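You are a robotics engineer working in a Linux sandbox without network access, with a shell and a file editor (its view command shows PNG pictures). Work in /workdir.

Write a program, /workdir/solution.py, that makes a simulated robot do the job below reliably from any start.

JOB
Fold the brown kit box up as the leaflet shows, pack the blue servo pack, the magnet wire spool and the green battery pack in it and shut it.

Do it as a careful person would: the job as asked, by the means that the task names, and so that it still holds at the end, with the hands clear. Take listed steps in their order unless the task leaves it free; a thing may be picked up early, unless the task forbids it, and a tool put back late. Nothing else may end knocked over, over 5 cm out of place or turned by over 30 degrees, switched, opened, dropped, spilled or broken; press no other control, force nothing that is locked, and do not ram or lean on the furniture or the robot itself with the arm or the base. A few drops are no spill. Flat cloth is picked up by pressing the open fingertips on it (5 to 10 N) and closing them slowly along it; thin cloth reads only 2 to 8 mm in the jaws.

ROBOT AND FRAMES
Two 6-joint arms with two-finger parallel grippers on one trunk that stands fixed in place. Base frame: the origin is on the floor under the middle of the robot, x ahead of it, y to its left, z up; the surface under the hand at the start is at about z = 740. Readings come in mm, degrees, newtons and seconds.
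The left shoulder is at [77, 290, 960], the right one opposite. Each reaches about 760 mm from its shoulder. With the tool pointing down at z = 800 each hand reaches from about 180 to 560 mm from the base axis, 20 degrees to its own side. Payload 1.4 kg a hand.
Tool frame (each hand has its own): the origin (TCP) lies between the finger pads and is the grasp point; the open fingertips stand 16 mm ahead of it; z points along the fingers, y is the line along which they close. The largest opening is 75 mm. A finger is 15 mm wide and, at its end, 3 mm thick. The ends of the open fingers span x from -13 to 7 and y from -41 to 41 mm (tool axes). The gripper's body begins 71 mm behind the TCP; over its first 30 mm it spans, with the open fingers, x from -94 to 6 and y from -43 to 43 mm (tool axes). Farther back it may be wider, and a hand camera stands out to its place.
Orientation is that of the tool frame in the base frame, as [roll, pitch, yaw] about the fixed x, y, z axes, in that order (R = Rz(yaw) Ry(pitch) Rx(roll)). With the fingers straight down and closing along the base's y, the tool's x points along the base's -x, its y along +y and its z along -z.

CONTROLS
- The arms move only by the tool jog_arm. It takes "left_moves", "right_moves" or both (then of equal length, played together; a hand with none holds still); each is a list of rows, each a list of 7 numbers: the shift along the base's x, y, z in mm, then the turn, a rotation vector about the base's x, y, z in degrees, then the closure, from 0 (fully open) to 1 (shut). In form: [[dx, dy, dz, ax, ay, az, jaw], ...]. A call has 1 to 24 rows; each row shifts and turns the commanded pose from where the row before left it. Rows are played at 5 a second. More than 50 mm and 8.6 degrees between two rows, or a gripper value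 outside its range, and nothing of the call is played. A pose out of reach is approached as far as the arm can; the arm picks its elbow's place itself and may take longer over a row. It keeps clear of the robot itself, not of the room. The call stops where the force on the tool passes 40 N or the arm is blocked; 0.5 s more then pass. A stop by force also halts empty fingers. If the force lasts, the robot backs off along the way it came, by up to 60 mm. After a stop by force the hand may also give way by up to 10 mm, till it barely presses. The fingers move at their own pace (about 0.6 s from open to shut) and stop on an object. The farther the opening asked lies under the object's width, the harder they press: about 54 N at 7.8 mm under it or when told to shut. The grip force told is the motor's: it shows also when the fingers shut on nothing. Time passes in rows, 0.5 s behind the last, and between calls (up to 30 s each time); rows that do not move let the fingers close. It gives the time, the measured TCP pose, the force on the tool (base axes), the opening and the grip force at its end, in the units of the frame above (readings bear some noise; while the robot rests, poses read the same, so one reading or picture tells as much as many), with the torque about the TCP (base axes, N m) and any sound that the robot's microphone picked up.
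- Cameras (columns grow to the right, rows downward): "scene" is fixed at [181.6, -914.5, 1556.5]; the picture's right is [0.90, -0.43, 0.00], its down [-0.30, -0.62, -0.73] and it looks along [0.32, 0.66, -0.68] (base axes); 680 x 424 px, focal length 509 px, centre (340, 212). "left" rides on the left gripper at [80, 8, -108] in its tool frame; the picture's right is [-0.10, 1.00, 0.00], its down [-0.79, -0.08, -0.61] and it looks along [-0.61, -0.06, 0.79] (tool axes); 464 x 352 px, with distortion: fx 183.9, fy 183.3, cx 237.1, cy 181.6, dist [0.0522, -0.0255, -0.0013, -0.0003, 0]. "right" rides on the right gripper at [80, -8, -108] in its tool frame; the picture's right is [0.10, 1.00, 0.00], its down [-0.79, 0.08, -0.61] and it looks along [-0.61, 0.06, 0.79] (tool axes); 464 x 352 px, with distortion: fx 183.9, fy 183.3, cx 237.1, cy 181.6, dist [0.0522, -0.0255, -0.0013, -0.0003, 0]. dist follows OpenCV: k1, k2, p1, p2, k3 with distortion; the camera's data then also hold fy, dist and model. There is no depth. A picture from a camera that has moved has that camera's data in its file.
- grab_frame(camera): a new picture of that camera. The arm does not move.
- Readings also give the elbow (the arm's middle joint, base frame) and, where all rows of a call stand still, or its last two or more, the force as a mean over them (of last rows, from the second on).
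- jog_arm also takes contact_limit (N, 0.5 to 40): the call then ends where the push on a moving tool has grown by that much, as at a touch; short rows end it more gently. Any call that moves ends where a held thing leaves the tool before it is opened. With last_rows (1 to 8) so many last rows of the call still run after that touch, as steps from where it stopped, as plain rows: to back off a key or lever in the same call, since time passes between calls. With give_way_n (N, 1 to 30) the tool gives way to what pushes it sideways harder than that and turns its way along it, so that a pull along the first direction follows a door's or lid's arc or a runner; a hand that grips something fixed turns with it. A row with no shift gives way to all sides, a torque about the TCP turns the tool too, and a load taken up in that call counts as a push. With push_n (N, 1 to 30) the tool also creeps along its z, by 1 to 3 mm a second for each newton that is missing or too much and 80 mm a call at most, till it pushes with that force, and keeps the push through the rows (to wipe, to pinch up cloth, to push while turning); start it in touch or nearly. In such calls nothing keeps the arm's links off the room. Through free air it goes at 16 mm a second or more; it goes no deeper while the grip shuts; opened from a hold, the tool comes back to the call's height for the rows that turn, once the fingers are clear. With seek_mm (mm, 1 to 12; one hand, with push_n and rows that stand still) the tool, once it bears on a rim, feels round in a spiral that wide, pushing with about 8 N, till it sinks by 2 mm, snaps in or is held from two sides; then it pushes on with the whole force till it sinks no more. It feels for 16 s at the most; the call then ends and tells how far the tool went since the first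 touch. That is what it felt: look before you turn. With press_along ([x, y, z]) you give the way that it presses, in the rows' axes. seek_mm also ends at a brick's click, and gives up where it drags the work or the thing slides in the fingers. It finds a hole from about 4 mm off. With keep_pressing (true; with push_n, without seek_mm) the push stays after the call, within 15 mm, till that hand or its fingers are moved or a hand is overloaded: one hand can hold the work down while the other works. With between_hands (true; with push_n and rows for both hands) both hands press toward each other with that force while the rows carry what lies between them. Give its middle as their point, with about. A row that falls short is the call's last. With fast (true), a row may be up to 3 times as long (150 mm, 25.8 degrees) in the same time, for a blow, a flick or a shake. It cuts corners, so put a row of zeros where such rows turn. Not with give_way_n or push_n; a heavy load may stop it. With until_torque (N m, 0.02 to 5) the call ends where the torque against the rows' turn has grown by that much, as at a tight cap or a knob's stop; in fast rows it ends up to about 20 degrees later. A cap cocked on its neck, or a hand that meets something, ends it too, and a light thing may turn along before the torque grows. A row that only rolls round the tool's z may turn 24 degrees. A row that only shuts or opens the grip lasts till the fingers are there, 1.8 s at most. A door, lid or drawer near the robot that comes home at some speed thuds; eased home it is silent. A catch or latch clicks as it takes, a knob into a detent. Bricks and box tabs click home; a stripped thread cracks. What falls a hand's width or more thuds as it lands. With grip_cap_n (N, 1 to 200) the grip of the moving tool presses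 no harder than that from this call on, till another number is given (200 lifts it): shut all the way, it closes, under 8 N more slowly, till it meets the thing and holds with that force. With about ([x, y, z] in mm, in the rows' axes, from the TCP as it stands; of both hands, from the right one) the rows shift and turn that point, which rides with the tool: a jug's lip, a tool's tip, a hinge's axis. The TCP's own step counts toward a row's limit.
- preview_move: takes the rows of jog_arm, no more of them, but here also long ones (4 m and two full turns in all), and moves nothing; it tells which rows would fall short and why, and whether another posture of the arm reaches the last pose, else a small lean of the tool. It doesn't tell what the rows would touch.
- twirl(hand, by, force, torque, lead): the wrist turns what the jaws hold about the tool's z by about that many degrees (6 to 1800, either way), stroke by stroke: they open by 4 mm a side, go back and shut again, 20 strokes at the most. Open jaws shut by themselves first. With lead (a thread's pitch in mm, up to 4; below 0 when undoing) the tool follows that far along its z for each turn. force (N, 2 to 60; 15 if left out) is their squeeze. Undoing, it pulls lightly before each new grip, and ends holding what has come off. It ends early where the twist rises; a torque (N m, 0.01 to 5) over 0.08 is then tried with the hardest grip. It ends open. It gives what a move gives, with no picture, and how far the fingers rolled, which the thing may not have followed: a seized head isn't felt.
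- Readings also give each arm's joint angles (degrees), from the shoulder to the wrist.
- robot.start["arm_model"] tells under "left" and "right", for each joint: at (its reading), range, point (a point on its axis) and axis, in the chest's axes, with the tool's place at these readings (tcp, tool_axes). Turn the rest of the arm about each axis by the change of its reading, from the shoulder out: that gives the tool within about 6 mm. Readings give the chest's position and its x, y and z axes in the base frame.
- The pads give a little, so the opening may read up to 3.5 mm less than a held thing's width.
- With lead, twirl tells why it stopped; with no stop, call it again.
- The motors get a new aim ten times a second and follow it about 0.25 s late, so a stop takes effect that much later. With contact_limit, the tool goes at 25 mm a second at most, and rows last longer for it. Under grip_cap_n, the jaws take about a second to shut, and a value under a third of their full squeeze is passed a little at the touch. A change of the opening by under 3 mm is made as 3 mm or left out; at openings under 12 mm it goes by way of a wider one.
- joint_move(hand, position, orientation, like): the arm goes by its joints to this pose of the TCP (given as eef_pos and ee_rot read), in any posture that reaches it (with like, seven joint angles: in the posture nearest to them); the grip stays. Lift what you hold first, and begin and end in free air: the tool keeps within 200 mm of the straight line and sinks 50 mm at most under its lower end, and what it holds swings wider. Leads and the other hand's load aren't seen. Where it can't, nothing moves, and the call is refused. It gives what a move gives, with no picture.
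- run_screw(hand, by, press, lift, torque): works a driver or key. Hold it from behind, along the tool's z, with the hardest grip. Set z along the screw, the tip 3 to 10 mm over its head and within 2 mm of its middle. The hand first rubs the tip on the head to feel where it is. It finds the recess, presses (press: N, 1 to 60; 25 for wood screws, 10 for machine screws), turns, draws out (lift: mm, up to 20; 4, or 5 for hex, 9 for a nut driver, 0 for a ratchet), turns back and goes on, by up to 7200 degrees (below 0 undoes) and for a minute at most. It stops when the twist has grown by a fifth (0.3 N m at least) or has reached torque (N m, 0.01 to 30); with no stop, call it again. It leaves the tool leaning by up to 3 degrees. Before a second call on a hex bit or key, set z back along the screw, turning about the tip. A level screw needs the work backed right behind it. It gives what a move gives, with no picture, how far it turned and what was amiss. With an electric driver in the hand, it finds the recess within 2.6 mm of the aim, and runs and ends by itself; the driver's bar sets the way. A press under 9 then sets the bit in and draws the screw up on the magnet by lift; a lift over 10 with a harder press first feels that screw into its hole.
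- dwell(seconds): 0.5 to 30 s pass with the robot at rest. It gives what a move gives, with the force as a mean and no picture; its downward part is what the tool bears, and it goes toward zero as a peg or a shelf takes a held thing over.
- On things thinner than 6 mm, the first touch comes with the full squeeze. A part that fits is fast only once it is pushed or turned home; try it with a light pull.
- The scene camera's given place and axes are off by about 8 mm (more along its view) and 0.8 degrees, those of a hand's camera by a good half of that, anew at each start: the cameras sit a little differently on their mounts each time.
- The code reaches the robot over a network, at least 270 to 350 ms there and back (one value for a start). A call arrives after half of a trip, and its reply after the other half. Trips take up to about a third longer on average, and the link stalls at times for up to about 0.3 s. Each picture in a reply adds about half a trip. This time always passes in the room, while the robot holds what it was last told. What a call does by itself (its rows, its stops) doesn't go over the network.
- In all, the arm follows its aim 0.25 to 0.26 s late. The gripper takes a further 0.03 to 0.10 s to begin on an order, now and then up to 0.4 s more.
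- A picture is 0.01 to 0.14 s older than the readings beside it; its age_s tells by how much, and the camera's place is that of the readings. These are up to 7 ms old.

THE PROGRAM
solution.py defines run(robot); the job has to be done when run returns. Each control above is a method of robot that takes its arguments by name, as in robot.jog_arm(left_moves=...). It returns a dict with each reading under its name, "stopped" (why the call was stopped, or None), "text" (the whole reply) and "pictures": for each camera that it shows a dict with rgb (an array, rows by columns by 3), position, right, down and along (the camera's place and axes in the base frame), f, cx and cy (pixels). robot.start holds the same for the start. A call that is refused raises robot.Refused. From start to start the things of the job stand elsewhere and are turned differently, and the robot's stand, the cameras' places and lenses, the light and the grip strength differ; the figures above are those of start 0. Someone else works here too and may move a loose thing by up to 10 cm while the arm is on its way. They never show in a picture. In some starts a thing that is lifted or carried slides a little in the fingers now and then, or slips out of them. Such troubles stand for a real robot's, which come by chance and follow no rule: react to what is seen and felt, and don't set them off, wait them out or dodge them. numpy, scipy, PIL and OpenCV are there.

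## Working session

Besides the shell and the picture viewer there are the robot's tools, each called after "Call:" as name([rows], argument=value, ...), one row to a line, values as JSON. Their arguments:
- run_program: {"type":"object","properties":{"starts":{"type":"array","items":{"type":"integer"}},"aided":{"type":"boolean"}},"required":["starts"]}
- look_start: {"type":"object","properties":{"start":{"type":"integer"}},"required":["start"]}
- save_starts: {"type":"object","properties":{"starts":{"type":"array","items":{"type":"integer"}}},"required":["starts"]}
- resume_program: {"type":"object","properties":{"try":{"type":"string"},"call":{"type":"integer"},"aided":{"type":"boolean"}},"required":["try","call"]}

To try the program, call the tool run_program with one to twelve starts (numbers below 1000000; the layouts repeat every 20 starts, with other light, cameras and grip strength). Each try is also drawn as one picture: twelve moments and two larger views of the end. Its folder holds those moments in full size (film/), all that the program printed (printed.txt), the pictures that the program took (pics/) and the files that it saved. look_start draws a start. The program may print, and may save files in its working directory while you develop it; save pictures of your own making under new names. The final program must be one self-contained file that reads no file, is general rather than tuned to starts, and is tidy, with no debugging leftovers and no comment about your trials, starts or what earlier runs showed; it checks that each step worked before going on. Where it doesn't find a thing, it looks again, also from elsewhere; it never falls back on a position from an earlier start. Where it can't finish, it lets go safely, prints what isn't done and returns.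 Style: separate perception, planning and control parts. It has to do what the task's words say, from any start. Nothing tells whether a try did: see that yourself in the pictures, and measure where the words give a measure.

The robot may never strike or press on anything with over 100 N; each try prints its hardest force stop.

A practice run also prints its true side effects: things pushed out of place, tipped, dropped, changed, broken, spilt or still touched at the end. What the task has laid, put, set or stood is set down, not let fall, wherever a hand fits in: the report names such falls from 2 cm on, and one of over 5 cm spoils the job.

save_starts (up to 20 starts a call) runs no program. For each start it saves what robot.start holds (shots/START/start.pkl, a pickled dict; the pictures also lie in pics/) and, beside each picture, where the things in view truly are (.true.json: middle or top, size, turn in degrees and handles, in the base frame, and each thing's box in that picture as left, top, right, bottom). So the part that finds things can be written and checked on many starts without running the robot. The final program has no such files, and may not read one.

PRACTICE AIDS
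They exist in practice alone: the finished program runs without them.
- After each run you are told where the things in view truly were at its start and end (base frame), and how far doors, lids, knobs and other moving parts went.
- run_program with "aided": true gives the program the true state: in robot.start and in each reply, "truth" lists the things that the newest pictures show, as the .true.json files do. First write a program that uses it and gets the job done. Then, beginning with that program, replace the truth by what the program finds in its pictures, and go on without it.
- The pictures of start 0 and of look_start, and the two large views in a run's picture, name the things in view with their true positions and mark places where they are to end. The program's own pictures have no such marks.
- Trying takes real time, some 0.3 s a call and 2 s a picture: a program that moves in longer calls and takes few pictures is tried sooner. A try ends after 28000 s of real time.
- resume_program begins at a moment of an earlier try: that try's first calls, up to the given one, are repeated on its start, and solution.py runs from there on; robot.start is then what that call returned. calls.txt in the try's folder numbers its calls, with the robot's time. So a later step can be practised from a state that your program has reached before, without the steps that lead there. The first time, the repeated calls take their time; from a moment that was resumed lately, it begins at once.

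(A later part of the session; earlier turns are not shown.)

```bash
cd /workdir; ls; ls src dev; wc -l src/*; ls runs | tail -12
```

```text
dev
o
old
pics
runs
shots
solution.py
src
start0
t.py
view
dev:
__pycache__
balls.pkl
blk.py
blk2.py
cal.pkl
cfit.py
cfit2.py
cfit3.py
cfit4.py
chk.py
cm.py
cmd.py
csamp.py
csamp2.py
cval.py
data.py
dry.py
fr.py
hook.py
kfit.py
kin0.py
kin1.py
kp.py
kp2.py
lay.py
lg.py
p1.py
p2.py
rw.py
samp1.pkl
samp2.pkl
samp3.pkl
samp4.pkl
sheet.py
sol_fold.py
tips.py
tr.py
v0.py
v1.py
v2.py
v3.py
v4.py
v5.py
v6.py
w0.py
w1.py
w2.py
w3.py
w4.py
w5.py
x0.py
x1.py
x2.py
x3.py
y0.py
y1.py
y2.py
y3.py
y4.py
y5.py
y6.py
y7.py

src:
a_geom.py
b_kin.py
c_box.py
d1_sight.py
d2_fit.py
d3_calib.py
d4_table.py
d5_watch.py
e1_room.py
e2_steps.py
f1_ctrl.py
f2_hands.py
g_job.py
  116 src/a_geom.py
  103 src/b_kin.py
  143 src/c_box.py
  107 src/d1_sight.py
  182 src/d2_fit.py
   67 src/d3_calib.py
   93 src/d4_table.py
  110 src/d5_watch.py
  202 src/e1_room.py
  273 src/e2_steps.py
  199 src/f1_ctrl.py
  112 src/f2_hands.py
  179 src/g_job.py
 1886 total
059_start18
059_start3
059_start6
059_start9
060_start1
060_start10
060_start12
060_start17
060_start18
060_start3
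060_start6
060_start9
```

```bash
cd /workdir; cat src/g_job.py src/f2_hands.py
```

```text
# =====================================================================================================
# The job
# =====================================================================================================

SIDES = [Crease("far side", vec(84, 0, 0), X, 49.5, 45, 155, 76, 8, 26), Crease("near side", vec(-84, 0, 0), -X, 49.5, 45, 155, 76, 8, 26)]
WINGS = [Crease("far wing", vec(79.5, -208, 0), X, 41.5, 18, 172, 84), Crease("near wing", vec(-79.5, -208, 0), -X, 41.5, 18, 172, 84)]
FLAP = Crease("flap", vec(0, -262.7, 0), -Y, 40, 35, 100, 38)
TOP = Crease("wall top", vec(0, 123.7, 0), Y, 52.3, 12, 155, 70, 6, 14, 38)
EARS = [Ear("far front ear", 1, 1), Ear("near front ear", -1, 1), Ear("far back ear", 1, -1), Ear("near back ear", -1, -1)]
FRONT = Crease("front wall", vec(0, 71.2, 0), Y, 50, 25, 90, 85)
ROLL = Roll()
SURVEY = [((400, 190, 140), -60, (-8, 8)), ((470, 90, 125), 10, (-22, 10)), ((350, 110, 130), -115, (5, -12))]


class Job:
    def __init__(self, robot):
        self.watch = Watch(robot)
        self.rig = Rig(robot, self.watch.chains)
        self.hands = Hands(self.rig)
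        self.resting, self.holding = set(), set()

    # ----- getting about -----

    def site(self, box=False):
        return Site(self.watch.chains, self.watch.frame, self.watch.slabs(box))

    def travel(self, arm, pose):
        self.resting.discard(arm)
        self.rig.travel(arm, pose, self.watch.slabs())

    def rest(self, *arms):
        for arm in arms:
            if arm in self.holding:
                self.holding.remove(arm)
                self.hands.withdraw(arm)
            if arm not in self.resting:
                position, axes = REST[arm.hand]
                self.travel(arm, Pose(position - TABLE_Z * Z, axes, ZERO, FULL_GAP).moved(BASE, arm.frame))
                self.resting.add(arm)

    def take(self, hand):
        """An arm to work with; the other one makes way unless it is holding the box."""
        arm, other = self.rig[hand], self.rig[other_hand(hand)]
        if other not in self.holding:
            self.rest(other)
        arm.frame = self.watch.frame
        return arm

    # ----- looking -----

    def survey(self):
        watch, start = self.watch, self.rig.robot.start["pictures"]
        for attempt in range(3):
            self.rest(*self.rig.arms.values())
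            scene, pictures = [Picture(start["scene"]), watch.grab("scene")], {}
            for hand, side in (("left", vec(1, 1, 1)), ("right", vec(1, -1, 1))):
                arm = self.take(hand)
                arm.frame = BASE
                pictures[hand] = [Picture(start[hand])] * (attempt == 0) + [watch.grab(hand)]
                for place, yaw, tilt in SURVEY:
                    place = (place + attempt * vec(-25, -20, 25)) * side
                    self.travel(arm, Pose(place, tool_axes(side[1] * yaw, vec(*tilt, 0) * side), ZERO, FULL_GAP))
                    pictures[hand].append(watch.grab(hand))
            found = watch.survey(scene, pictures)
            for arm in self.rig.arms.values():
                arm.take_up(arm.command)
            if found:
                return
        raise Failed("the blank was not found")

    def glance(self, arm, panels=()):
        frame = self.watch.see_box(arm.hand)
        arm.frame = frame or arm.frame
        return frame is not None and self.watch.sure_of(panels)

    def inspect(self, arm, panels=()):
        """Look at the box and these folds from the places that promise to tell the most."""
        watch, numbers = self.watch, panel_numbers(*panels)
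        spot = Shape(watch.angles).rim_points()[np.isin(RIMS.panel, numbers or [0])].mean(0)
        arm.frame, frame = watch.frame, watch.frame

        def doubt(pose):
            seen = watch.foresee(arm.hand, *pose.tool(frame))
            way = np.abs(arm.chain.joints(*pose.tool(frame)) - arm.q).max()
            return seen.doubts[numbers].sum() + seen.doubt_at(spot) + way / 60

        poses = viewpoints(self.site(box=True), arm.hand, spot, self.rig[other_hand(arm.hand)].balls)
        found = False
        for pose in sorted(poses, key=doubt)[:4]:
            self.travel(arm, pose.moved(frame, arm.frame))
            found |= self.glance(arm)
            if found and watch.sure_of(panels):
                break
        if not found:
            raise Failed("the box was lost from view")

    def look(self, arm, panels=()):
        if not self.glance(arm, panels):
            self.inspect(arm, panels)

    def approach(self, step, hover=None, panels=(), hands=None, avoid=(), box=False):
        """Plan a step and bring a hand above it; plan anew if the box turns out to lie elsewhere."""
        for _ in range(4):
            planned = self.watch.frame
            stance = choose(self.site(box), step, hands, avoid)
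            if stance.room < LEAST_ROOM:
                raise Stopped("there is no room for the hand")
            arm, pose = self.take(stance.hand), hover(stance.values) if hover else step.poses(*stance.values)[0]
            self.travel(arm, pose)
            if not self.glance(arm, panels):
                self.inspect(arm, panels)
                self.travel(arm, pose)
                self.glance(arm)
            if planned.apart(self.watch.frame) < 25:
                return arm, stance.values
        raise Failed("the box doesn't stay in its place")

    # ----- placing and holding the box -----

    def make_room(self, steps, later=()):
        """Slide the box by one of its standing walls to where these steps can be done."""
        watch = self.watch
        walls = [c for c in (*SIDES, FRONT) if watch.angle(c.panel) > 30] or [FLAP] * int(watch.angle(FLAP.panel) > 30)
        for _ in range(4 if walls else 0):
            goal = choose_station(self.site(), Shape(watch.angles).rim_points()[RIMS.crease == 0][::3], steps, later)
            if goal is None:
                return
            self.rest(*self.holding)
            kinds = tuple((c, watch.angle(c.panel), facing) for c in walls for facing in (0, 180))
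            for share in (1, 0.5, 0.25):
                tow = Tow(kinds, watch.frame, watch.frame.toward(goal, share))
                if choose(self.site(), tow).room > 0:
                    break
            arm, values = self.approach(tow)
            if tow.start.apart(watch.frame) < 25:
                watch.drift, watch.frame = 10, self.hands.tow(arm, tow, values)
                watch.disturb(values[0][0].panel, 6)
                self.look(arm)

    def hold(self, hold, steps, hand):
        """Press the box down with the other hand, clear of where this one has to work."""
        balls = np.vstack([choose(self.site(), step, [hand]).balls for step in steps])
        arm, values = self.approach(hold, hands=[other_hand(hand)], avoid=balls, box=True)
        self.holding.add(arm)
        self.hands.press_down(arm, hold.poses(*values)[1])

    # ----- folding -----

    def stands_at(self, c):
        return self.watch.angle(c.panel) + 0.88 * self.watch.angle("inner wall") * (c is TOP)

    def crease(self, c, later=()):
        watch, arm = self.watch, None
        for _ in range(8):
            if self.stands_at(c) >= c.enough:
                return
            self.make_room([c], later)
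            keep = arm and choose(self.site(), c, [arm.hand]).room > FAIR_ROOM
            arm, values = self.approach(c, hands=[arm.hand] if keep else None)
            start = max(self.stands_at(c), 0)
            reached = self.hands.pinch_up(arm, c, values, start, c.overfold > 120 and start > (46 if c is TOP else 36))
            watch.drift = 8
            watch.expect(c.panel, max(sprung_back(reached) - 10, start) * (0.8 if c is TOP else 1), 22)
            for number in carried_by(PANEL_NAMES.index(c.panel))[1:]:
                watch.disturb(PANEL_NAMES[number], 9 if c is TOP else 3)
            self.look(arm, [c.panel])
        raise Failed("the %s is not folded" % c.panel)

    def fold_sides(self):
        """The handier side comes first, as the blank can then be slid by it.  If both are out of reach, the
        lid's flap is raised to serve for that."""
        rooms = {c.panel: choose(self.site(), c).room for c in (*SIDES, FLAP)}
        first, second = sorted(SIDES, key=lambda c: -rooms[c.panel])
        if rooms[first.panel] < min(rooms[FLAP.panel], 6):
            self.crease(FLAP)
        self.crease(first, [second])
        self.crease(second, EARS)


# =====================================================================================================
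# Control: strokes on the card and on the parts.  Each begins and ends with the hand in the air above them.
# =====================================================================================================

PRESS = 20.0
NO_CAP = 200


class Hands:
    def __init__(self, rig):
        self.rig = rig

    def press_down(self, arm, pose):
        arm.go(pose.raised(22)).move(pose.place, step=10).move(force=pose.push)
        self.rig.play()

    def withdraw(self, arm):
        arm.move(force=ZERO, torque=ZERO).shift(max(HOVER - arm.goal[2], 10) * Z)
        self.rig.play()

    def pinch_up(self, arm, c, values, start, bend):
        """One stroke on a flap that stands at the angle start; with bend it is pushed right over.  One fingertip
        is planted inside the crease, and the other finger lifts the flap's edge as the jaws close and the hand
        leans.  Gives the angle that the flap should have reached."""
        def at(lean, gap, force=None):
            return c.pose(*values, inside, lean, gap, force)

        rig, flat, push = self.rig, start < 8, -PRESS * Z - 3 * c.out
        reach = max(c.length * cos(start), 0) + CARD * sin(start)
        inside = 10 if flat else min(FULL_GAP - 8 - reach, c.length, c.widest)
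        lifting = lifting_path(c, inside, start, 55 if bend else 70)
        angle, lean, gap = (path[0] for path in lifting)
        wide = min(inside + reach + 10, FULL_GAP)
        landing = at(-2 * flat, wide)
        arm.go(landing.raised(max(arm.goal[2], 20))).go(landing.raised(15)).go(landing, step=7).wait(1)
        arm.move(force=push, torque=5 * flat * wide * c.along)
        arm.jaws(gap - 6).move(point=at(0, gap).point, rows=4)
        rig.play(grip_cap_n=16)
        slope = np.degrees(np.arcsin(arm.attitude[2, 1])) * np.sign(arm.attitude[:, 1] @ c.out)
        arm.move(torque=-330 * c.along, rows=1)
        for angle, lean, gap in in_rows(lifting):
            arm.go(at(lean + slope * (1 - lean / 60), gap, push), gap=max(gap - 12, 0), rows=1)
        arm.wait(1)
        rig.play(grip_cap_n=c.light_grip)
        if bend:
            for angle, lean, gap in in_rows(bending_path(c, inside, angle, lean)):
                arm.go(at(lean + slope * (1 - lean / 60), gap, push), gap=min(gap - 2, arm.gap), rows=1)
            arm.wait(8)
            rig.play(grip_cap_n=c.firm_grip)
        gap = min(inside + max(c.length * cos(sprung_back(angle)), 0) + 12, FULL_GAP)
        arm.go(at(lean * 0.8, max(arm.width + 7, gap - 15), -9 * Z), torque=ZERO, rows=3)
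        arm.go(at(6, gap).raised(8), rows=5).go(at(0, gap).raised(HOVER))
        rig.play(settle=True, grip_cap_n=NO_CAP)
        return angle

    def tow(self, arm, tow, values):
        rig, frame = self.rig, arm.frame
        goal = Frame(tow.goal.origin + (frame.origin - tow.start.origin) * Z, tow.goal.yaw)
        astride = tow.grip(*values, False)
        arm.go(astride.raised(HOVER)).go(astride, step=14).go(tow.grip(*values), rows=3).wait(3)
        rig.play(grip_cap_n=22)
        for share in np.linspace(0, 1, int(frame.apart(goal) / 10) + 3)[1:]:
            arm.frame = frame.toward(goal, share)
            arm.go(tow.grip(*values), rows=1)
        arm.wait(3).go(astride, rows=3).wait(1).go(astride.raised(HOVER))
        rig.play(settle=True, grip_cap_n=22)
        return goal

    def fold_ear(self, arm, ear, values, wall, start):
        """Take an ear between the fingers, turn it far past square, and bring it back."""
        def at(angle, wall=86.0, gap=0.0):
            return ear.pose(*values, angle, wall, gap)

        rig = self.rig
        head_start = max(float(values[1]), start)
        fork = 22 + 0.45 * (head_start - start)
        above = at(start, 88, fork)
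        above.place = at(start, wall).place + ear.side * 2 * X
        arm.go(above.raised(60)).go(above, step=14)
        arm.go(at((start + head_start) / 2, 86, fork / 3), rows=2).go(at(head_start), rows=2).wait(2)
        rig.play(grip_cap_n=25)
        for angle in np.linspace(head_start, EAR_OVERFOLD, int((EAR_OVERFOLD - head_start) / 7.5) + 2)[1:]:
            arm.go(at(angle), rows=1)
        arm.wait(4)
        for angle in np.linspace(EAR_OVERFOLD, 92, 10)[1:]:
            arm.go(at(angle), rows=1)
        rig.play()
        arm.go(at(90, 85, 26), rows=2).go(at(90, 87, 26).raised(HOVER))
        rig.play(settle=True, grip_cap_n=NO_CAP)

    def roll_over(self, arm, roll, values, start):
        """Raise the front wall, take the inner wall down over the ears, and squeeze its tabs into their slots."""
        rig, first, beside = self.rig, roll.raising(values, start), roll.beside(values, start)
        arm.go(beside.raised(max(beside.place[2], 25))).move(first.place + 10 * Y, step=8).go(first, force=-4 * Y - 2 * Z, rows=3)
        rig.play(grip_cap_n=NO_CAP)
        extra, angle = 0.0, start
        for aim in (45, 62, 74):
            for angle in np.linspace(angle, aim, int(abs(aim - angle) / 6) + 2)[1:]:
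                arm.go(roll.raising(values, angle, extra), rows=1)
            rig.play()
            extra += np.clip(0.15 * (arm.goal - arm.tip) @ roll.crease.normal(angle), -1.5, 1.5)
        for share, rows in ((1, 4), (1.5, 3), (2, 3), (2.5, 3), (3, 3), (3.5, 3), (4, 3), (5, 3), (5.3, 2), (5.6, 2), (6, 2)):
            arm.go(roll.tucking(values, share, extra * (share < 4)), rows=rows)
            rig.play()
        arm.move(gap=0, rows=2)
        rig.play()
        arm.go(roll.tucking(values, 5), gap=0, point=arm.point, rows=3)
        rig.play()
        arm.move(force=ZERO, rows=2).move(gap=24, rows=3).shift((HOVER - arm.goal[2]) * Z)
        rig.play(settle=True)
```

```bash
cd /workdir; cat src/f1_ctrl.py dev/hook.py solution.py
```

```text
# =====================================================================================================
# Control: soft arms that are steered by a place and a force
# =====================================================================================================

SHORTFALL_LIMIT = 15.0


class Stopped(Exception):
    """The robot ended a move early or could not follow it."""


class Arm:
    """Collects the rows of one arm.  Places, axes and forces are given in self.frame, the box frame as this
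    arm's own camera last saw it.  The aim is set off from the goal by what friction and the force take."""

    def __init__(self, rig, chain):
        self.rig, self.chain, self.hand, self.nominal = rig, chain, chain.hand, Chain(chain.hand)
        self.frame, self.point, self.gap = BASE, FINGERTIP, FULL_GAP
        self.load = NOTHING
        self.lag_up, self.lag_down = JOINT_FRICTION.copy(), -JOINT_FRICTION
        self.take_up()
        self.unsure = True

    def take_up(self, command=None):
        """Start anew from the measured pose.  The command is the robot's commanded pose, in its own reckoning."""
        self.q = self.read_joints()
        self.position, self.axes = self.chain.tcp(self.q)
        self.command = command or read_pose(self.rig.reading, self.hand)
        self.lag = self.nominal.joints(*self.command) - self.q
        self.force, self.torque, self.rows, self.unsure = ZERO, ZERO, [], False

    def read_joints(self):
        return self.nominal.joints(*read_pose(self.rig.reading, self.hand))

    def measured(self):
        return self.chain.tcp(self.read_joints())

    @property
    def balls(self):
        return self.chain.balls(self.q)

    @property
    def tip(self):
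        position, axes = self.measured()
        return self.frame.from_base(position + axes @ self.point)

    @property
    def attitude(self):
        return self.frame.axes.T @ self.measured()[1]

    @property
    def goal(self):
        return self.frame.from_base(self.position + self.axes @ self.point)

    @property
    def width(self):
        return self.rig.reading[self.hand + "_gripper_width"]

    @property
    def felt(self):
        return self.frame.axes.T @ vec(*self.rig.reading[self.hand + "_contact_force"])

    def move(self, place=None, axes=None, force=None, gap=None, point=None, torque=None, rows=None, step=25.0):
        """Take the working point straight to a place while all else (the torque is in N mm) changes evenly."""
        start = (self.position + self.axes @ self.point, self.force, self.torque, self.point, self.gap)
        end = (None if place is None else self.frame.to_base(place), None if force is None else self.frame.axes @ force,
               None if torque is None else self.frame.axes @ torque, point, gap)
        change = [0 * a if b is None else b - a for a, b in zip(start, end)]
        axes0, spin = self.axes, ZERO if axes is None else turn_of(self.frame.axes @ axes @ self.axes.T)
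        rows = rows or int(np.ceil(max(norm(change[0]) / step, norm(spin) / 6, norm(change[1]) / 8, 1)))
        for share in np.arange(1, rows + 1) / rows:
            place, self.force, self.torque, self.point, self.gap = (a + share * b for a, b in zip(start, change))
            self.axes = turn(spin, share) @ axes0
            self.position = place - self.axes @ self.point
            self.add_row(self.chain.joints(self.position, self.axes))
        return self

    def go(self, pose, **options):
        return self.move(pose.place, pose.axes, **{"force": pose.push, "gap": pose.gap, "point": pose.point, **options})

    def jaws(self, gap):
        """From the next row on, ask for this opening."""
        self.gap = float(np.clip(gap, 0, FULL_GAP))
        return self

    def shift(self, way, **options):
        return self.move(self.goal + way, **options)

    def glide(self, route):
        """Pass through postures at an even pace."""
        route = np.vstack([self.q, route])
        steps = np.maximum(norm(np.diff(self.chain.tcp(route)[0], axis=0)) / 32, np.abs(np.diff(route, axis=0)).max(-1) / 7.5)
        way = np.r_[0, np.cumsum(steps + 1e-6)]
        for along in np.linspace(0, way[-1], int(way[-1]) + 2)[1:]:
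            self.add_row(vec(*[np.interp(along, way, joint) for joint in route.T]))
        self.position, self.axes = self.chain.tcp(self.q)
        return self

    def wait(self, rows):
        return self.move(rows=rows)

    def add_row(self, q):
        self.lag = np.clip(self.lag + 6 * (q - self.q), self.lag_down, self.lag_up)
        self.q = q
        push = self.chain.deflection(q, self.position + self.axes @ self.point, self.force, self.torque)
        lead = norm(self.chain.tcp(q + self.lag + push)[0] - self.chain.tcp(q)[0])
        aim = self.nominal.tcp(q + self.lag + push * min(1, MOST_LEAD / (lead + 1)))
        self.rows.append((*aim, np.clip(1 - self.gap / FULL_GAP, 0, 1)))

    def learn_friction(self):
        """After a free move, fit the allowance for friction and sag to where the joints came to rest."""
        lag = self.q + self.lag - self.read_joints()
        up, down = self.lag >= self.lag_up - 1e-6, self.lag <= self.lag_down + 1e-6
        miss = np.clip(np.where(up, lag - self.lag_up, np.where(down, lag - self.lag_down, 0)), -1, 1)
        self.lag_down = self.lag_down + np.where(down, 0.7, 0.25) * miss
        self.lag_up = np.maximum(self.lag_up + np.where(up, 0.7, 0.25) * miss, self.lag_down + 0.2)


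class Rig:
    """The two arms and their link to the robot."""

    def __init__(self, robot, chains):
        self.robot, self.reading = robot, robot.start
        self.arms = {hand: Arm(self, chain) for hand, chain in chains.items()}
        self.clicked = False

    def __getitem__(self, hand):
        return self.arms[hand]

    def play(self, settle=False, **options):
        """Send the collected rows; with settle, the arms end at rest in free air.  Card that slips along the
        fingers makes the robot stop as if it had lost a thing; the rest of the rows is then sent again."""
        arms = [arm for arm in self.arms.values() if arm.rows]
        count = max([len(arm.rows) + 2 * settle for arm in arms], default=0)
        aims = [{arm.hand: arm.rows[min(k, len(arm.rows) - 1)] for arm in arms} for k in range(count)]
        for arm in arms:
            arm.rows = []
        while aims:
            moves, reached = self.cut_rows(aims)
            self.reading = self.robot.jog_arm(**{hand + "_moves": rows for hand, rows in moves.items()}, **options)
            stop = self.reading["stopped"]
            self.clicked |= "click" in str(self.reading.get("heard"))
            if stop and ("left the tool" not in stop or any(len(arm.load) for arm in arms)):
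                for arm in arms:
                    arm.take_up()
                raise Stopped(stop)
            for arm in arms:
                arm.command = read_pose(self.reading, arm.hand) if stop else arm.command
                self.check_reach(arm)
            row = re.search(r"row (\d+)", stop or "")
            aims = aims[reached[int(row.group(1)) - 1]:] if row else aims[reached[-1] + 1:]
        for arm in arms:
            if settle and not arm.force.any() and not arm.unsure:
                arm.learn_friction()

    def cut_rows(self, aims):
        """The rows of one call, and for each row the number of the aim that it leads to."""
        moves, reached = {hand: [] for hand in aims[0]}, []
        for k, aim in enumerate(aims):
            steps = {hand: (position - self[hand].command[0], turn_of(axes @ self[hand].command[1].T), closure)
                     for hand, (position, axes, closure) in aim.items()}
            parts = int(np.ceil(max(1, *[max(norm(way) / 49, norm(spin) / 8.5) for way, spin, _ in steps.values()])))
            if len(reached) + parts > 24:
                break
            reached += [k] * parts
            for hand, (way, spin, closure) in steps.items():
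                moves[hand] += [[float(v) for v in (*way / parts, *spin / parts, closure)]] * parts
                self[hand].command = aim[hand][:2]
        return moves, reached

    def check_reach(self, arm):
        notes = [str(note) for key, note in self.reading.items() if key.startswith(arm.hand + " hand out of reach")]
        if notes:
            arm.unsure = True
            if max(map(float, re.findall(r"short by ([\d.]+) mm", notes[0])), default=0) > SHORTFALL_LIMIT:
                raise Stopped("the %s hand fell short: %s" % (arm.hand, notes[0]))

    def pin_command(self, arm):
        """Make the robot's commanded pose known again; the arm has to be in free air."""
        position, axes = read_pose(self.reading, arm.hand)
        position = position + 5 * Z
        orientation = Rotation.from_matrix(axes).as_euler("xyz", degrees=True)
        self.reading = self.robot.joint_move(hand=arm.hand, position=position.tolist(), orientation=orientation.tolist())
        arm.take_up((position, axes))

    def travel(self, arm, pose, slabs):
        """Carry a hand through free air to a pose in its frame, over the slabs and around the other arm."""
        if arm.unsure:
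            self.pin_command(arm)
        goal, reach = arm.chain.solve(*pose.tool(arm.frame))
        site = Site({arm.hand: arm.chain}, arm.frame, slabs)
        outline = np.vstack([finger_outline(max(pose.gap, arm.width * bool(len(arm.load)))), arm.load])
        route = plan_route(site, arm.hand, arm.q, goal, self[other_hand(arm.hand)].balls, outline)
        if reach < LEAST_ROOM - 10 or route is None:
            raise Stopped("the %s hand finds no way to its place" % arm.hand)
        arm.point, arm.gap = pose.point, pose.gap
        arm.glide(route)
        self.play(settle=True)
"""development wrapper: builds the program from src/, logs, and compares with the truth"""
import sys,glob,pickle,time,traceback
exec(''.join(open(f).read() for f in sorted(glob.glob('/workdir/src/*.py'))))
np.set_printoptions(precision=1,suppress=True,linewidth=220)
def tname(n):
    n=n.replace('brown kit box','').strip()
    return {'':'floor','lid flap':'flap'}.get(n,n.replace('left','far').replace('right','near').replace('lid wing','wing'))
SHORT=dict(zip(PANEL_NAMES,'floor fw wt iw bw lid flap fs ffe fbe fwg ns nfe nbe nwg'.split()))
class Spy:
    def __init__(s,robot):
        s.robot=robot; s.start=robot.start; s.Refused=robot.Refused; s.T={}; s.log=[]; s.n=0; s.time=0; s.take('start',{},robot.start)
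    def take(s,k,kw,r):
        s.seen={tname(t['name']):t for t in r.get('truth',[])}; s.T.update(s.seen); s.log.append((k,kw,r)); s.time=r.get('time_s',s.time)
        ex=[(a,v) for a,v in r.items() if not any(a.endswith(x) for x in ['_pos','_rot','_force','_torque','_width',' angles','_elbow','position','axes',' force']) and a not in ('text','truth','pictures','time_s','arm_model') and v is not None and 'joints allow' not in a and 'so far' not in a and 'left the tool' not in str(v)]
        if ex and k in('jog_arm','joint_move','dwell'): P('NOTE',str(ex)[:200])
        return r
    def __getattr__(s,k):
        def f(**kw):
            s.n+=1; return s.take(k,kw,getattr(s.robot,k)(**kw))
        return f
    def frame(s):
        b=s.T.get('floor'); return b and Frame(vec(*b['centre'][:2],740),wrap(b['yaw']+180))
SPY=JOB=None; VERBOSE=set(); STACK=[]; BASEN=0
def P(*a): print('%d/%.0f'%(SPY.n+BASEN,SPY.time) if SPY else '',*a)
def F(f): return '(%.0f,%.0f,%.0f)'%(*f.origin[:2],f.yaw)
def truth(names=None): return ' '.join('%s=%.0f'%(SHORT[n],t['now']) for n,t in SPY.seen.items() if 'now' in t and abs(t['now'])>1.5 and (names is None or n in names))
def patch_(cls,name,after=None,before=None):
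    f=getattr(cls,name) if cls else globals()[name]
    def g(*a,**k):
        ctx=before(*a,**k) if before else None; STACK.append(name); t=time.process_time()
        try: r=f(*a,**k)
        finally: STACK.pop()
        if after: after(r,ctx,time.process_time()-t,*a,**k)
        return r
    setattr(cls,name,g) if cls else globals().__setitem__(name,g)
def _see(r,d0,t,w,hand):
    s=LAST[0]; tf=SPY.frame(); tr=lambda n:SPY.seen.get(n,{}).get('now')
    folds=' '.join('%s %.0f%s(%.0f)'%(SHORT[n],w.angles[k],'' if tr(n) is None else '/%.0f'%tr(n),w.doubts[k]) for k,n in enumerate(PANEL_NAMES) if d0[k]>KNOWN or (tr(n) is not None and abs(tr(n)-w.angles[k])>7))
    P(' see',hand[0],'m%.2f/%.0f'%(s.match,s.support),'NONE' if r is None else F(w.frame)+' z%+.0f'%(r.origin[2]-740),'T'+F(tf) if tf else '',folds)
LAST=[None]
patch_(BoxFit,'solve',lambda r,*a,**k:LAST.__setitem__(0,r if LAST[0] is None or r.match>=LAST[0].match else LAST[0]))
patch_(Watch,'see_box',_see,lambda w,h:(LAST.__setitem__(0,None),w.doubts.copy())[1])
patch_(Watch,'survey',lambda r,c,t,w,*a:P('survey',r,F(w.frame),'T'+F(SPY.frame()) if SPY.frame() else '',[(p.name[:4],F(f)) for p,f in w.places.items()],[c.offsets for c in w.chains.values()],'%.0fs'%t))
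patch_(Watch,'see_parts',lambda r,c,t,w,h:P(' parts',h[0],[(p.name[:4],F(f),SPY.T.get(p.name,{}).get('centre')) for p,f in r.items()]))
patch_(None,'choose_station',lambda r,c,t,site,o,steps,later=():r and P('station',F(site.frame),'->',F(r),'%.0f>%.0f'%tuple(rate_stations(site,steps,vec(*[(*f.origin[:2],f.yaw) for f in (site.frame,r)]))),'%.0fs'%t))
CH=[None]
patch_(None,'choose',lambda r,*a,**k:CH.__setitem__(0,r))
def _stroke(name):
    def before(h,arm,*a):
        st=CH[0]; P(name.upper(),getattr(a[0],'panel','') if a else '',arm.hand[0],' '.join('%.0f'%v if np.ndim(v)==0 and not isinstance(v,tuple) else str([getattr(u,'panel',np.round(u) if isinstance(u,float) else u) for u in v]).replace('np.float64','') for v in st.values) if st else '','room %.0f'%st.room if st else '',*['%.0f'%x for x in a[2:] if isinstance(x,(float,bool,np.bool_,int))])
    patch_(Hands,name,None,before)
for n in vars(Hands).copy():
    if n not in('withdraw',) and n[0]!='_': _stroke(n)
def _play(r,arms,t,rig,*a,**k):
    if VERBOSE&set(STACK) and 'travel' not in STACK:
        for x in arms: P('    %s g%s e%s F%s w%.0f/%.0f'%(x.hand[0],x.goal.round(0),(x.tip-x.goal).round(0),x.felt.round(0),x.width,x.gap),truth(WATCHED))
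WATCHED=None
patch_(Rig,'play',_play,lambda rig,*a,**k:[x for x in rig.arms.values() if x.rows]); patch_(Rig,'travel')
def snapshot(tag):
    w,rig=JOB.watch,JOB.rig; rb=w.robot; w.robot=rig.robot=None
    import copy
    st=dict(n=SPY.n+BASEN,T=SPY.T,cams={h:(c.chain.offsets,c.mount.place,c.mount.axes,c.stated.place,c.stated.axes) for h,c in w.cameras.items()},pal={h:vars(p) for h,p in w.palettes.items()},
        frame=vars(w.frame),drift=w.drift,angles=w.angles.copy(),doubts=w.doubts.copy(),clutter=w.clutter[0].distance<0,places={p.name:vars(f) for p,f in w.places.items()},
        arms={h:dict(lag_up=a.lag_up,lag_down=a.lag_down,command=a.command,gap=a.gap,rest=a in JOB.resting) for h,a in rig.arms.items()},reading={k:v for k,v in rig.reading.items() if k!='pictures'},
        latest={h:{k:v for k,v in vars(p).items() if k!='eye'} for h,p in w.latest.items()})
    w.robot=rig.robot=rb; pickle.dump(st,open('snap_%s.pkl'%tag,'wb')); P('== snapshot',tag)
def restore(robot,path):
    global BASEN
    st=pickle.load(open(path,'rb')); BASEN=st['n']; SPY.T={**st['T'],**SPY.T}
    HandCamera.__init__=lambda s,hand,start:(setattr(s,'hand',hand),setattr(s,'chain',Chain(hand,st['cams'][hand][0])),setattr(s,'mount',Eye(*st['cams'][hand][1:3])),setattr(s,'stated',Eye(*st['cams'][hand][3:])))[0]
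    robot.start={**st['reading'],**robot.start}; job=Job(robot); w=job.watch
    w.palettes={h:Palette(**p) for h,p in st['pal'].items()}; w.frame=Frame(**st['frame']); w.drift,w.angles,w.doubts=st['drift'],st['angles'],st['doubts']; w.clutter=[Slab(st['clutter'],CLUTTER_HEIGHT)]
    w.places={p:Frame(**st['places'][p.name]) for p in PARTS if p.name in st['places']}
    for h,d in st['latest'].items(): w.latest[h]=p=Picture.__new__(Picture); vars(p).update(d)
    for h,d in st['arms'].items():
        a=job.rig[h]; a.take_up(d['command']); a.lag_up,a.lag_down,a.gap=d['lag_up'],d['lag_down'],d['gap']; a.frame=w.frame
        if d['rest']: job.resting.add(a)
    return job
def wrapped(f,snap=None):
    def run(robot):
        global SPY,JOB
        sys.stdout=open('out.txt','w',buffering=1); SPY=Spy(robot)
        try: JOB=restore(SPY,snap(robot) if callable(snap) else snap) if snap else Job(SPY); f(JOB)
        except (Stopped,Failed) as e: P('ABORT',repr(e)[:300])
        except Exception: P('CRASH',traceback.format_exc()[-1500:])
        finally:
            P('end',truth(),'cpu %.0f'%time.process_time()); pickle.dump(SPY.log,open('log.pkl','wb'))
    return run
exec(open('/workdir/dev/hook.py').read())
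def main(job):
    global WATCHED
    VERBOSE.update(['pinch_up','tow']); WATCHED=['far side','near side']
    job.survey(); snapshot('survey')
    job.fold_sides(); snapshot('sides')
run=wrapped(main)
```

```bash
cd /workdir; cat src/a_geom.py src/b_kin.py src/c_box.py
```

```text
"""Fold the kit box, pack the three parts in it and shut it.

Units are mm, degrees and newtons.  The box frame has its origin on the table under the middle of the box's
floor; its x points to the far side wall and its y to the front (the wall that is rolled over).
"""
import re
from dataclasses import dataclass, field
from functools import reduce

import cv2
import numpy as np
from scipy.optimize import least_squares
from scipy.spatial.transform import Rotation

# =====================================================================================================
# Geometry
# =====================================================================================================

TABLE_Z = 740.0
X, Y, Z = np.eye(3)
ZERO = np.zeros(3)
DOWN = np.diag([-1.0, 1.0, -1.0])


class Failed(Exception):
    """A step of the job could not be done."""


def vec(*values):
    return np.array(values, float)


def cos(angle):
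    return np.cos(np.radians(angle))


def sin(angle):
    return np.sin(np.radians(angle))


def wrap(angle, period=360.0):
    return (angle + period / 2) % period - period / 2


def norm(v):
    return np.linalg.norm(v, axis=-1)


def heading(v):
    return np.degrees(np.arctan2(v[..., 1], v[..., 0]))


def turn(axis, angle=1.0):
    """Rotation matrices for the rotation vectors axis * angle."""
    w = np.asarray(axis, float) * np.asarray(angle, float)[..., None]
    return Rotation.from_rotvec(w.reshape(-1, 3), degrees=True).as_matrix().reshape(w.shape + (3,))


def turn_of(matrix):
    return Rotation.from_matrix(matrix).as_rotvec(degrees=True)


def apply(matrix, v):
    return np.einsum("...ij,...j->...i", matrix, v)


def scaled(v, share):
    return np.asarray(share)[..., None] * v


def ramp(value, low, high):
    return np.clip((value - low) / (high - low), 0, 1)


def tool_axes(yaw, tilt=ZERO):
    """Fingers down and turned by yaw, then the hand's top leant along the level vector tilt by its length."""
    return turn(np.cross(Z, tilt)) @ turn(Z, yaw) @ DOWN


@dataclass
class Frame:
    """A level frame, or a stack of them, given in the base frame."""
    origin: np.ndarray
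    yaw: float

    @property
    def axes(self):
        return turn(Z, self.yaw)

    def to_base(self, p):
        return self.origin + apply(self.axes, p)

    def from_base(self, p):
        return apply(turn(Z, -self.yaw), p - self.origin)

    def toward(self, other, share):
        return Frame(self.origin + scaled(other.origin - self.origin, share), self.yaw + share * wrap(other.yaw - self.yaw))

    def apart(self, other):
        """About how far the box's panels lie from where they would be in the other frame."""
        return norm((other.origin - self.origin)[..., :2]) + 2 * abs(wrap(other.yaw - self.yaw))


BASE = Frame(vec(0, 0, TABLE_Z), 0.0)


def search(merit, low, high, count, rounds=4):
    """The best values within bounds and their merit, by sampling ever more narrowly."""
    random = np.random.default_rng(0)
    values = random.uniform(low, high, (2 * count, len(low)))
    for _ in range(rounds):
        merits = merit(values)
        best = values[np.argsort(-merits)[:count // 8]]
        near = best[random.integers(len(best) // 2, size=count)] + random.normal(size=(count, len(low))) * 0.7 * best.std(0)
        values = np.vstack([best, np.clip(near, low, high)])
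    return best[0], merits.max()

# =====================================================================================================
# The arms: kinematics, compliance and the room they take up.  All of it works on stacks of poses.
# =====================================================================================================

HANDS = ("left", "right")
SHOULDER = {"left": vec(60, 300, 960), "right": vec(60, -300, 960)}
WRIST_TO_TCP = vec(44, 0, 166.25)
UPPER_ARM, FOREARM, WRIST_LINK = vec(0, 0, 264), vec(-60, 0, 245), vec(0, 0, 74)
JOINT_LOW, JOINT_HIGH = vec(-140, -88, 2, -88, -88, -118), vec(140, 118, 175, 88, 88, 118)
JOINT_STIFFNESS = vec(76, 76, 76, 13, 13, 10)       # N m / rad
JOINT_FRICTION = vec(0.25, 1.2, 0.8, 0.9, 0.55, 0.5)  # lag in degrees
FINGERTIP = vec(4, 0, 16)
FULL_GAP = 75.0
SHELF_FRONT, SHELF_BOTTOM, SHELF_TOP = 160.0, 792.0, 864.0

# Balls that outline an arm: link (0 tool, 1 and 2 wrist, 3 forearm, 4 upper arm), centre in its axes, radius.
BALL_PAIRS = [(0, -5, 40, 29, 6), (0, 6, 51, -29, 6), (0, 1, 60, -66, 5), (0, -54, 55, -28, 3), (0, -95, 14, -101, 3),
              (0, -52, 63, -76, 3), (0, -91, 59, -59, 5), (0, -21, 30, -23, 6), (2, -84, 20, -4, 12),
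              (2, -9, 19, -71, 29), (3, -15, 27, -12, 21), (3, 63, 21, -242, 37), (3, 15, 42, -215, 40)]
BALL_SINGLES = [(0, -16, 7, -115, 17), (0, -44, -2, -92, 10), (0, 95, 2, -125, 10), (0, 39, -4, -127, 4),
                (0, 90, -4, -107, 4), (0, -89, 8, -62, 8), (1, -3, 1, 12, 30), (1, -4, -1, -15, 29), (2, 11, 0, 32, 21),
                (2, -68, 0, 11, 29), (2, -67, -1, -21, 31), (2, 0, 0, -58, 46), (2, -39, 0, -29, 31),
                (3, -13, 1, 6, 32), (3, -2, 0, -32, 43), (3, 0, 0, -89, 35), (3, 0, 0, -135, 32), (3, 0, 0, -185, 30),
                (4, 3, 0, -54, 45), (4, 2, 1, -110, 36)]
BALLS = np.vstack([BALL_PAIRS, np.multiply(BALL_PAIRS, [1, 1, -1, 1, 1]), BALL_SINGLES]).astype(float)
BEHIND_FINGERS = (BALLS[:, 0] > 0) | (BALLS[:, 3] < -50)
BALL_REACH = (BALLS[:, 4:] + BALLS[:, 4]).astype(np.float32)


class Chain:
    """The kinematics of one arm.  q are joint angles as the motors read them; the true ones differ by offsets."""

    def __init__(self, hand, offsets=0.0):
        self.hand, self.shoulder, self.offsets = hand, SHOULDER[hand], offsets

    def joints(self, position, axes):
        return self.solve(position, axes)[0]

    def solve(self, position, axes):
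        """Joint angles for TCP poses, and roughly how many mm are left to the end of the arm's range."""
        wrist = position - apply(axes, WRIST_TO_TCP) - self.shoulder
        swing = heading(wrist)
        m = turn(Z, -swing) @ axes
        pitch = np.degrees(np.arctan2(m[..., 0, 2], m[..., 2, 2])) % 360
        r = norm(wrist[..., :2]) - 20 - WRIST_LINK[2] * sin(pitch)
        z = wrist[..., 2] - WRIST_LINK[2] * cos(pitch)
        upper, fore = norm(UPPER_ARM), norm(FOREARM)
        bend = np.arccos(np.clip((r * r + z * z - upper ** 2 - fore ** 2) / (2 * upper * fore), -1, 1))
        lift = np.degrees(np.arctan2(r, z) - np.arctan2(fore * np.sin(bend), upper + fore * np.cos(bend)))
        elbow = np.degrees(bend + np.arctan2(-FOREARM[0], FOREARM[2]))
        q = np.stack([swing, lift, elbow, pitch - lift - elbow, -np.degrees(np.arcsin(np.clip(m[..., 1, 2], -1, 1))),
                      np.degrees(np.arctan2(m[..., 1, 0], m[..., 1, 1]))], -1) - self.offsets
        return q, np.minimum(upper + fore - np.hypot(r, z), joint_room(q))

    def links(self, q):
        """Places and axes of the six joints' links, from the shoulder out."""
        q = q + self.offsets
        axes = [turn(Z, q[..., 0])]
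        for axis, k in ((Y, 1), (Y, 2), (Y, 3), (X, 4), (Z, 5)):
            axes.append(axes[-1] @ turn(axis, q[..., k]))
        places = [self.shoulder + 0 * q[..., :3]]
        for link, offset in zip(axes, (20 * X, UPPER_ARM, FOREARM, WRIST_LINK, ZERO)):
            places.append(places[-1] + apply(link, offset))
        return places, axes

    def tcp(self, q):
        places, axes = self.links(q)
        return places[5] + apply(axes[5], WRIST_TO_TCP), axes[5]

    def deflection(self, q, point, force, torque=ZERO):
        """How far the joints' aim has to lie beyond q for the hand to push with this force at this place."""
        places, axes = self.links(q)
        torques = [np.sum(link[..., k] * (np.cross(point - place, force) + torque), -1)
                   for place, link, k in zip(places, axes, (2, 1, 1, 1, 0, 2))]
        return np.degrees(np.stack(torques, -1) / 1000 / JOINT_STIFFNESS)

    def balls(self, q):
        places, axes = self.links(q)
        origins = np.stack([places[5] + apply(axes[5], WRIST_TO_TCP), places[4], places[4], places[3], places[2]], -2)
        link = BALLS[:, 0].astype(int)
        return origins[..., link, :] + apply(np.stack(axes[:0:-1], -3)[..., link, :, :], BALLS[:, 1:4])


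def joint_room(q):
    return 2 * np.minimum(q - JOINT_LOW, JOINT_HIGH - q).min(-1)


def read_pose(reading, hand):
    return vec(*reading[hand + "_eef_pos"]), Rotation.from_euler("xyz", reading[hand + "_ee_rot"], degrees=True).as_matrix()


def room_to_shelf(centres):
    ahead = np.maximum(centres[..., 0] - SHELF_FRONT, -20)
    beside = np.maximum(centres[..., 2] - SHELF_TOP, SHELF_BOTTOM - centres[..., 2])
    gap = np.where(beside > 0, np.hypot(np.maximum(ahead, 0), beside), np.maximum(ahead, beside))
    return (gap - BALLS[:, 4]).min(-1)


def room_between(a, b):
    a, b = ((centres - SHOULDER["left"]).astype(np.float32) for centres in (a, b))
    square = (a * a).sum(-1)[..., :, None] + (b * b).sum(-1)[..., None, :] - 2 * a @ np.swapaxes(b, -1, -2)
    return (np.sqrt(np.abs(square)) - BALL_REACH).min((-1, -2))


# =====================================================================================================
# The box: panels on creases.  A fold angle is 0 on the flat blank and 90 on the finished box.
# =====================================================================================================

CARD = 2.7
SLOT_Y, SLOT_ENDS = 68.0, (28.0, 64.0)


@dataclass(frozen=True)
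class Panel:
    """hinge is a point of the crease to the parent, out leads from it into the panel; all on the flat blank."""
    parent: str
    hinge: tuple
    out: tuple
    outline: tuple


def strip(parent, start, end, half_width, half_end=None):
    """A panel across the blank."""
    half_end = half_end or half_width
    return Panel(parent, (0, start), (0, np.sign(end - start)), ((half_width, start), (half_end, end), (-half_end, end), (-half_width, start)))


def side_panels(name, side):
    def panel(parent, hinge, out, *outline):
        return Panel(parent, (side * hinge[0], hinge[1]), (side * out[0], out[1]), tuple((side * x, y) for x, y in outline))

    wall = name + " side"
    return {wall: panel("floor", (84, 0), (1, 0), (84, -71.2), (133.4, -71.2), (133.4, 71.2), (84, 71.2)),
            name + " front ear": panel(wall, (0, 71.2), (0, 1), (87, 71.2), (131, 71.2), (131, 112), (120, 129.8), (87, 129.8)),
            name + " back ear": panel(wall, (0, -71.2), (0, -1), (87, -71.2), (131, -71.2), (131, -108), (120, -126.4), (87, -126.4)),
            name + " wing": panel("lid", (79.5, 0), (1, 0), (79.5, -128), (93, -135), (107, -151), (121, -176), (121, -240), (79.5, -256))}


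PANELS = {"floor": strip(None, -74.5, 74.5, 84), "front wall": strip("floor", 74.5, 123.7, 84),
          "wall top": strip("front wall", 123.7, 130.3, 81), "inner wall": strip("wall top", 130.3, 176, 80.5, 79.5),
          "back wall": strip("floor", -74.5, -123.7, 84), "lid": strip("back wall", -123.7, -262.7, 79.5),
          "flap": strip("lid", -262.7, -302.7, 75, 63), **side_panels("far", 1), **side_panels("near", -1)}
PANEL_NAMES = list(PANELS)
PARENTS = [PANEL_NAMES.index(panel.parent or "floor") for panel in PANELS.values()]
HINGES = vec(*[(*panel.hinge, 0) for panel in PANELS.values()])
HINGE_AXES = np.cross([(*panel.out, 0) for panel in PANELS.values()], Z)


def panel_numbers(*names):
    return [PANEL_NAMES.index(name) for name in names]


def carried_by(number):
    """A panel and all that hang on it."""
    return [number] + [k for child, parent in enumerate(PARENTS) if parent == number != child for k in carried_by(child)]


def panel_sides(panel):
    """Start, end and outward normal of each side of a panel."""
    corners = vec(*[(*corner, 0) for corner in panel.outline])
    for a, b in zip(corners, np.roll(corners, -1, 0)):
        normal = np.cross(b - a, Z) / norm(b - a)
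        yield a, b, normal * np.sign(normal @ (a - corners.mean(0)))


PANEL_BOUNDS = vec(*[([(*normal[:2], -normal @ a) for a, _, normal in panel_sides(panel)] * 2)[:6] for panel in PANELS.values()])


class Rims:
    """Points along the sides of all panels, and on the slots in the floor and their ends.  crease is the panel
    whose fold a point lies on, or 0."""

    def __init__(self, step=7.0):
        sides = [(number, a + (b - a) * share, normal) for number, panel in enumerate(PANELS.values())
                 for a, b, normal in panel_sides(panel) if norm(b - a) > 10
                 for share in np.linspace(0, 1, 2 * round(norm(b - a) / step) + 1)[1::2]]
        slots = [(0, vec(side * x, SLOT_Y, 1), Y) for side in (-1, 1) for x in np.linspace(*SLOT_ENDS, 7)[1:-1]]
        ends = [(0, vec(side * x, SLOT_Y, 1), side * way * X) for side in (-1, 1) for x, way in zip(SLOT_ENDS, (1, -1))]
        self.panel, self.place, self.normal = map(np.array, zip(*sides, *slots, *ends))
        self.along = np.cross(Z, self.normal)
        self.slot, self.slot_end = (np.repeat([0, 1, 2], [len(sides), len(slots), len(ends)]) == k for k in (1, 2))
        beyond = np.c_[(self.place + self.normal)[:, :2], np.ones(len(self.place))]
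        inside = (np.einsum("pkj,nj->npk", PANEL_BOUNDS, beyond) < 0).all(-1)
        self.crease = np.where(inside.any(1), np.maximum(inside.argmax(1), self.panel), 0)


RIMS = Rims()


class Shape:
    """The box with its panels at given fold angles, in the box frame."""

    def __init__(self, angles):
        self.angles = angles
        self.axes, self.origins = turn(HINGE_AXES, angles), np.tile(CARD / 2 * Z, (len(PANELS), 1))
        for k, parent in list(enumerate(PARENTS))[1:]:
            self.axes[k] = self.axes[parent] @ self.axes[k]
            self.origins[k] = self.origins[parent] + (self.axes[parent] - self.axes[k]) @ HINGES[k]

    def place(self, panels, flat):
        return self.origins[panels] + apply(self.axes[panels], flat)

    def rim_points(self):
        return self.place(RIMS.panel, RIMS.place)

    def first_hit(self, eye, points, skip):
        """How far behind each point its line of sight first meets a panel other than skip."""
        local_eye = apply(np.swapaxes(self.axes, 1, 2), eye - self.origins)
        rays = (points - eye) @ self.axes
        share = -local_eye[:, 2:] / (rays[..., 2] + 1e-9)
        hits = local_eye[:, None, :2] + share[..., None] * rays[..., :2]
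        inside = (hits @ np.swapaxes(PANEL_BOUNDS[..., :2], 1, 2) + PANEL_BOUNDS[:, None, :, 2] < 0).all(-1) & (share > 0)
        inside[skip, np.arange(len(points))] = False
        return (np.where(inside, share, 99).min(0) - 1) * norm(points - eye)


@dataclass(frozen=True)
class Part:
    """A thing to be packed: its length, width and height, the way that its hue leads off the table's (with the
    span from none to all of it), and its place and heading in the box."""
    name: str
    size: tuple
    hue: tuple
    berth: tuple
    round: bool = False
    bevel: float = 0.0

    def outline(self):
        """Points round its foot, and their outward normals."""
        if self.round:
            normals = apply(turn(Z, np.arange(0, 360, 15.0)), X)
            return normals * self.size[0] / 2, normals
        sides = [(way * (normal + share * along), way * normal) for normal, along in ((X, Y), (Y, X)) for way in (-1, 1)
                 for share in np.linspace(-0.85, 0.85, 6)]
        places, normals = map(np.array, zip(*sides))
        return places * self.size / 2, normals

    def span(self, facing):
        """Its width between jaws that are turned to it by this angle."""
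        return self.size[0] if facing % 180 else self.size[1]


PARTS = [Part("green battery pack", (60, 32, 22), ((-0.2, 1), 0.1, 0.4), (40, 0, 90), bevel=1.5),
         Part("blue servo pack", (66, 44, 24), ((-1, -0.3), 0.15, 0.55), (-30, -30, 0)),
         Part("magnet wire spool", (48, 48, 23), ((1, 0), 0.6, 1.0), (-22, 28, 90), True)]
```

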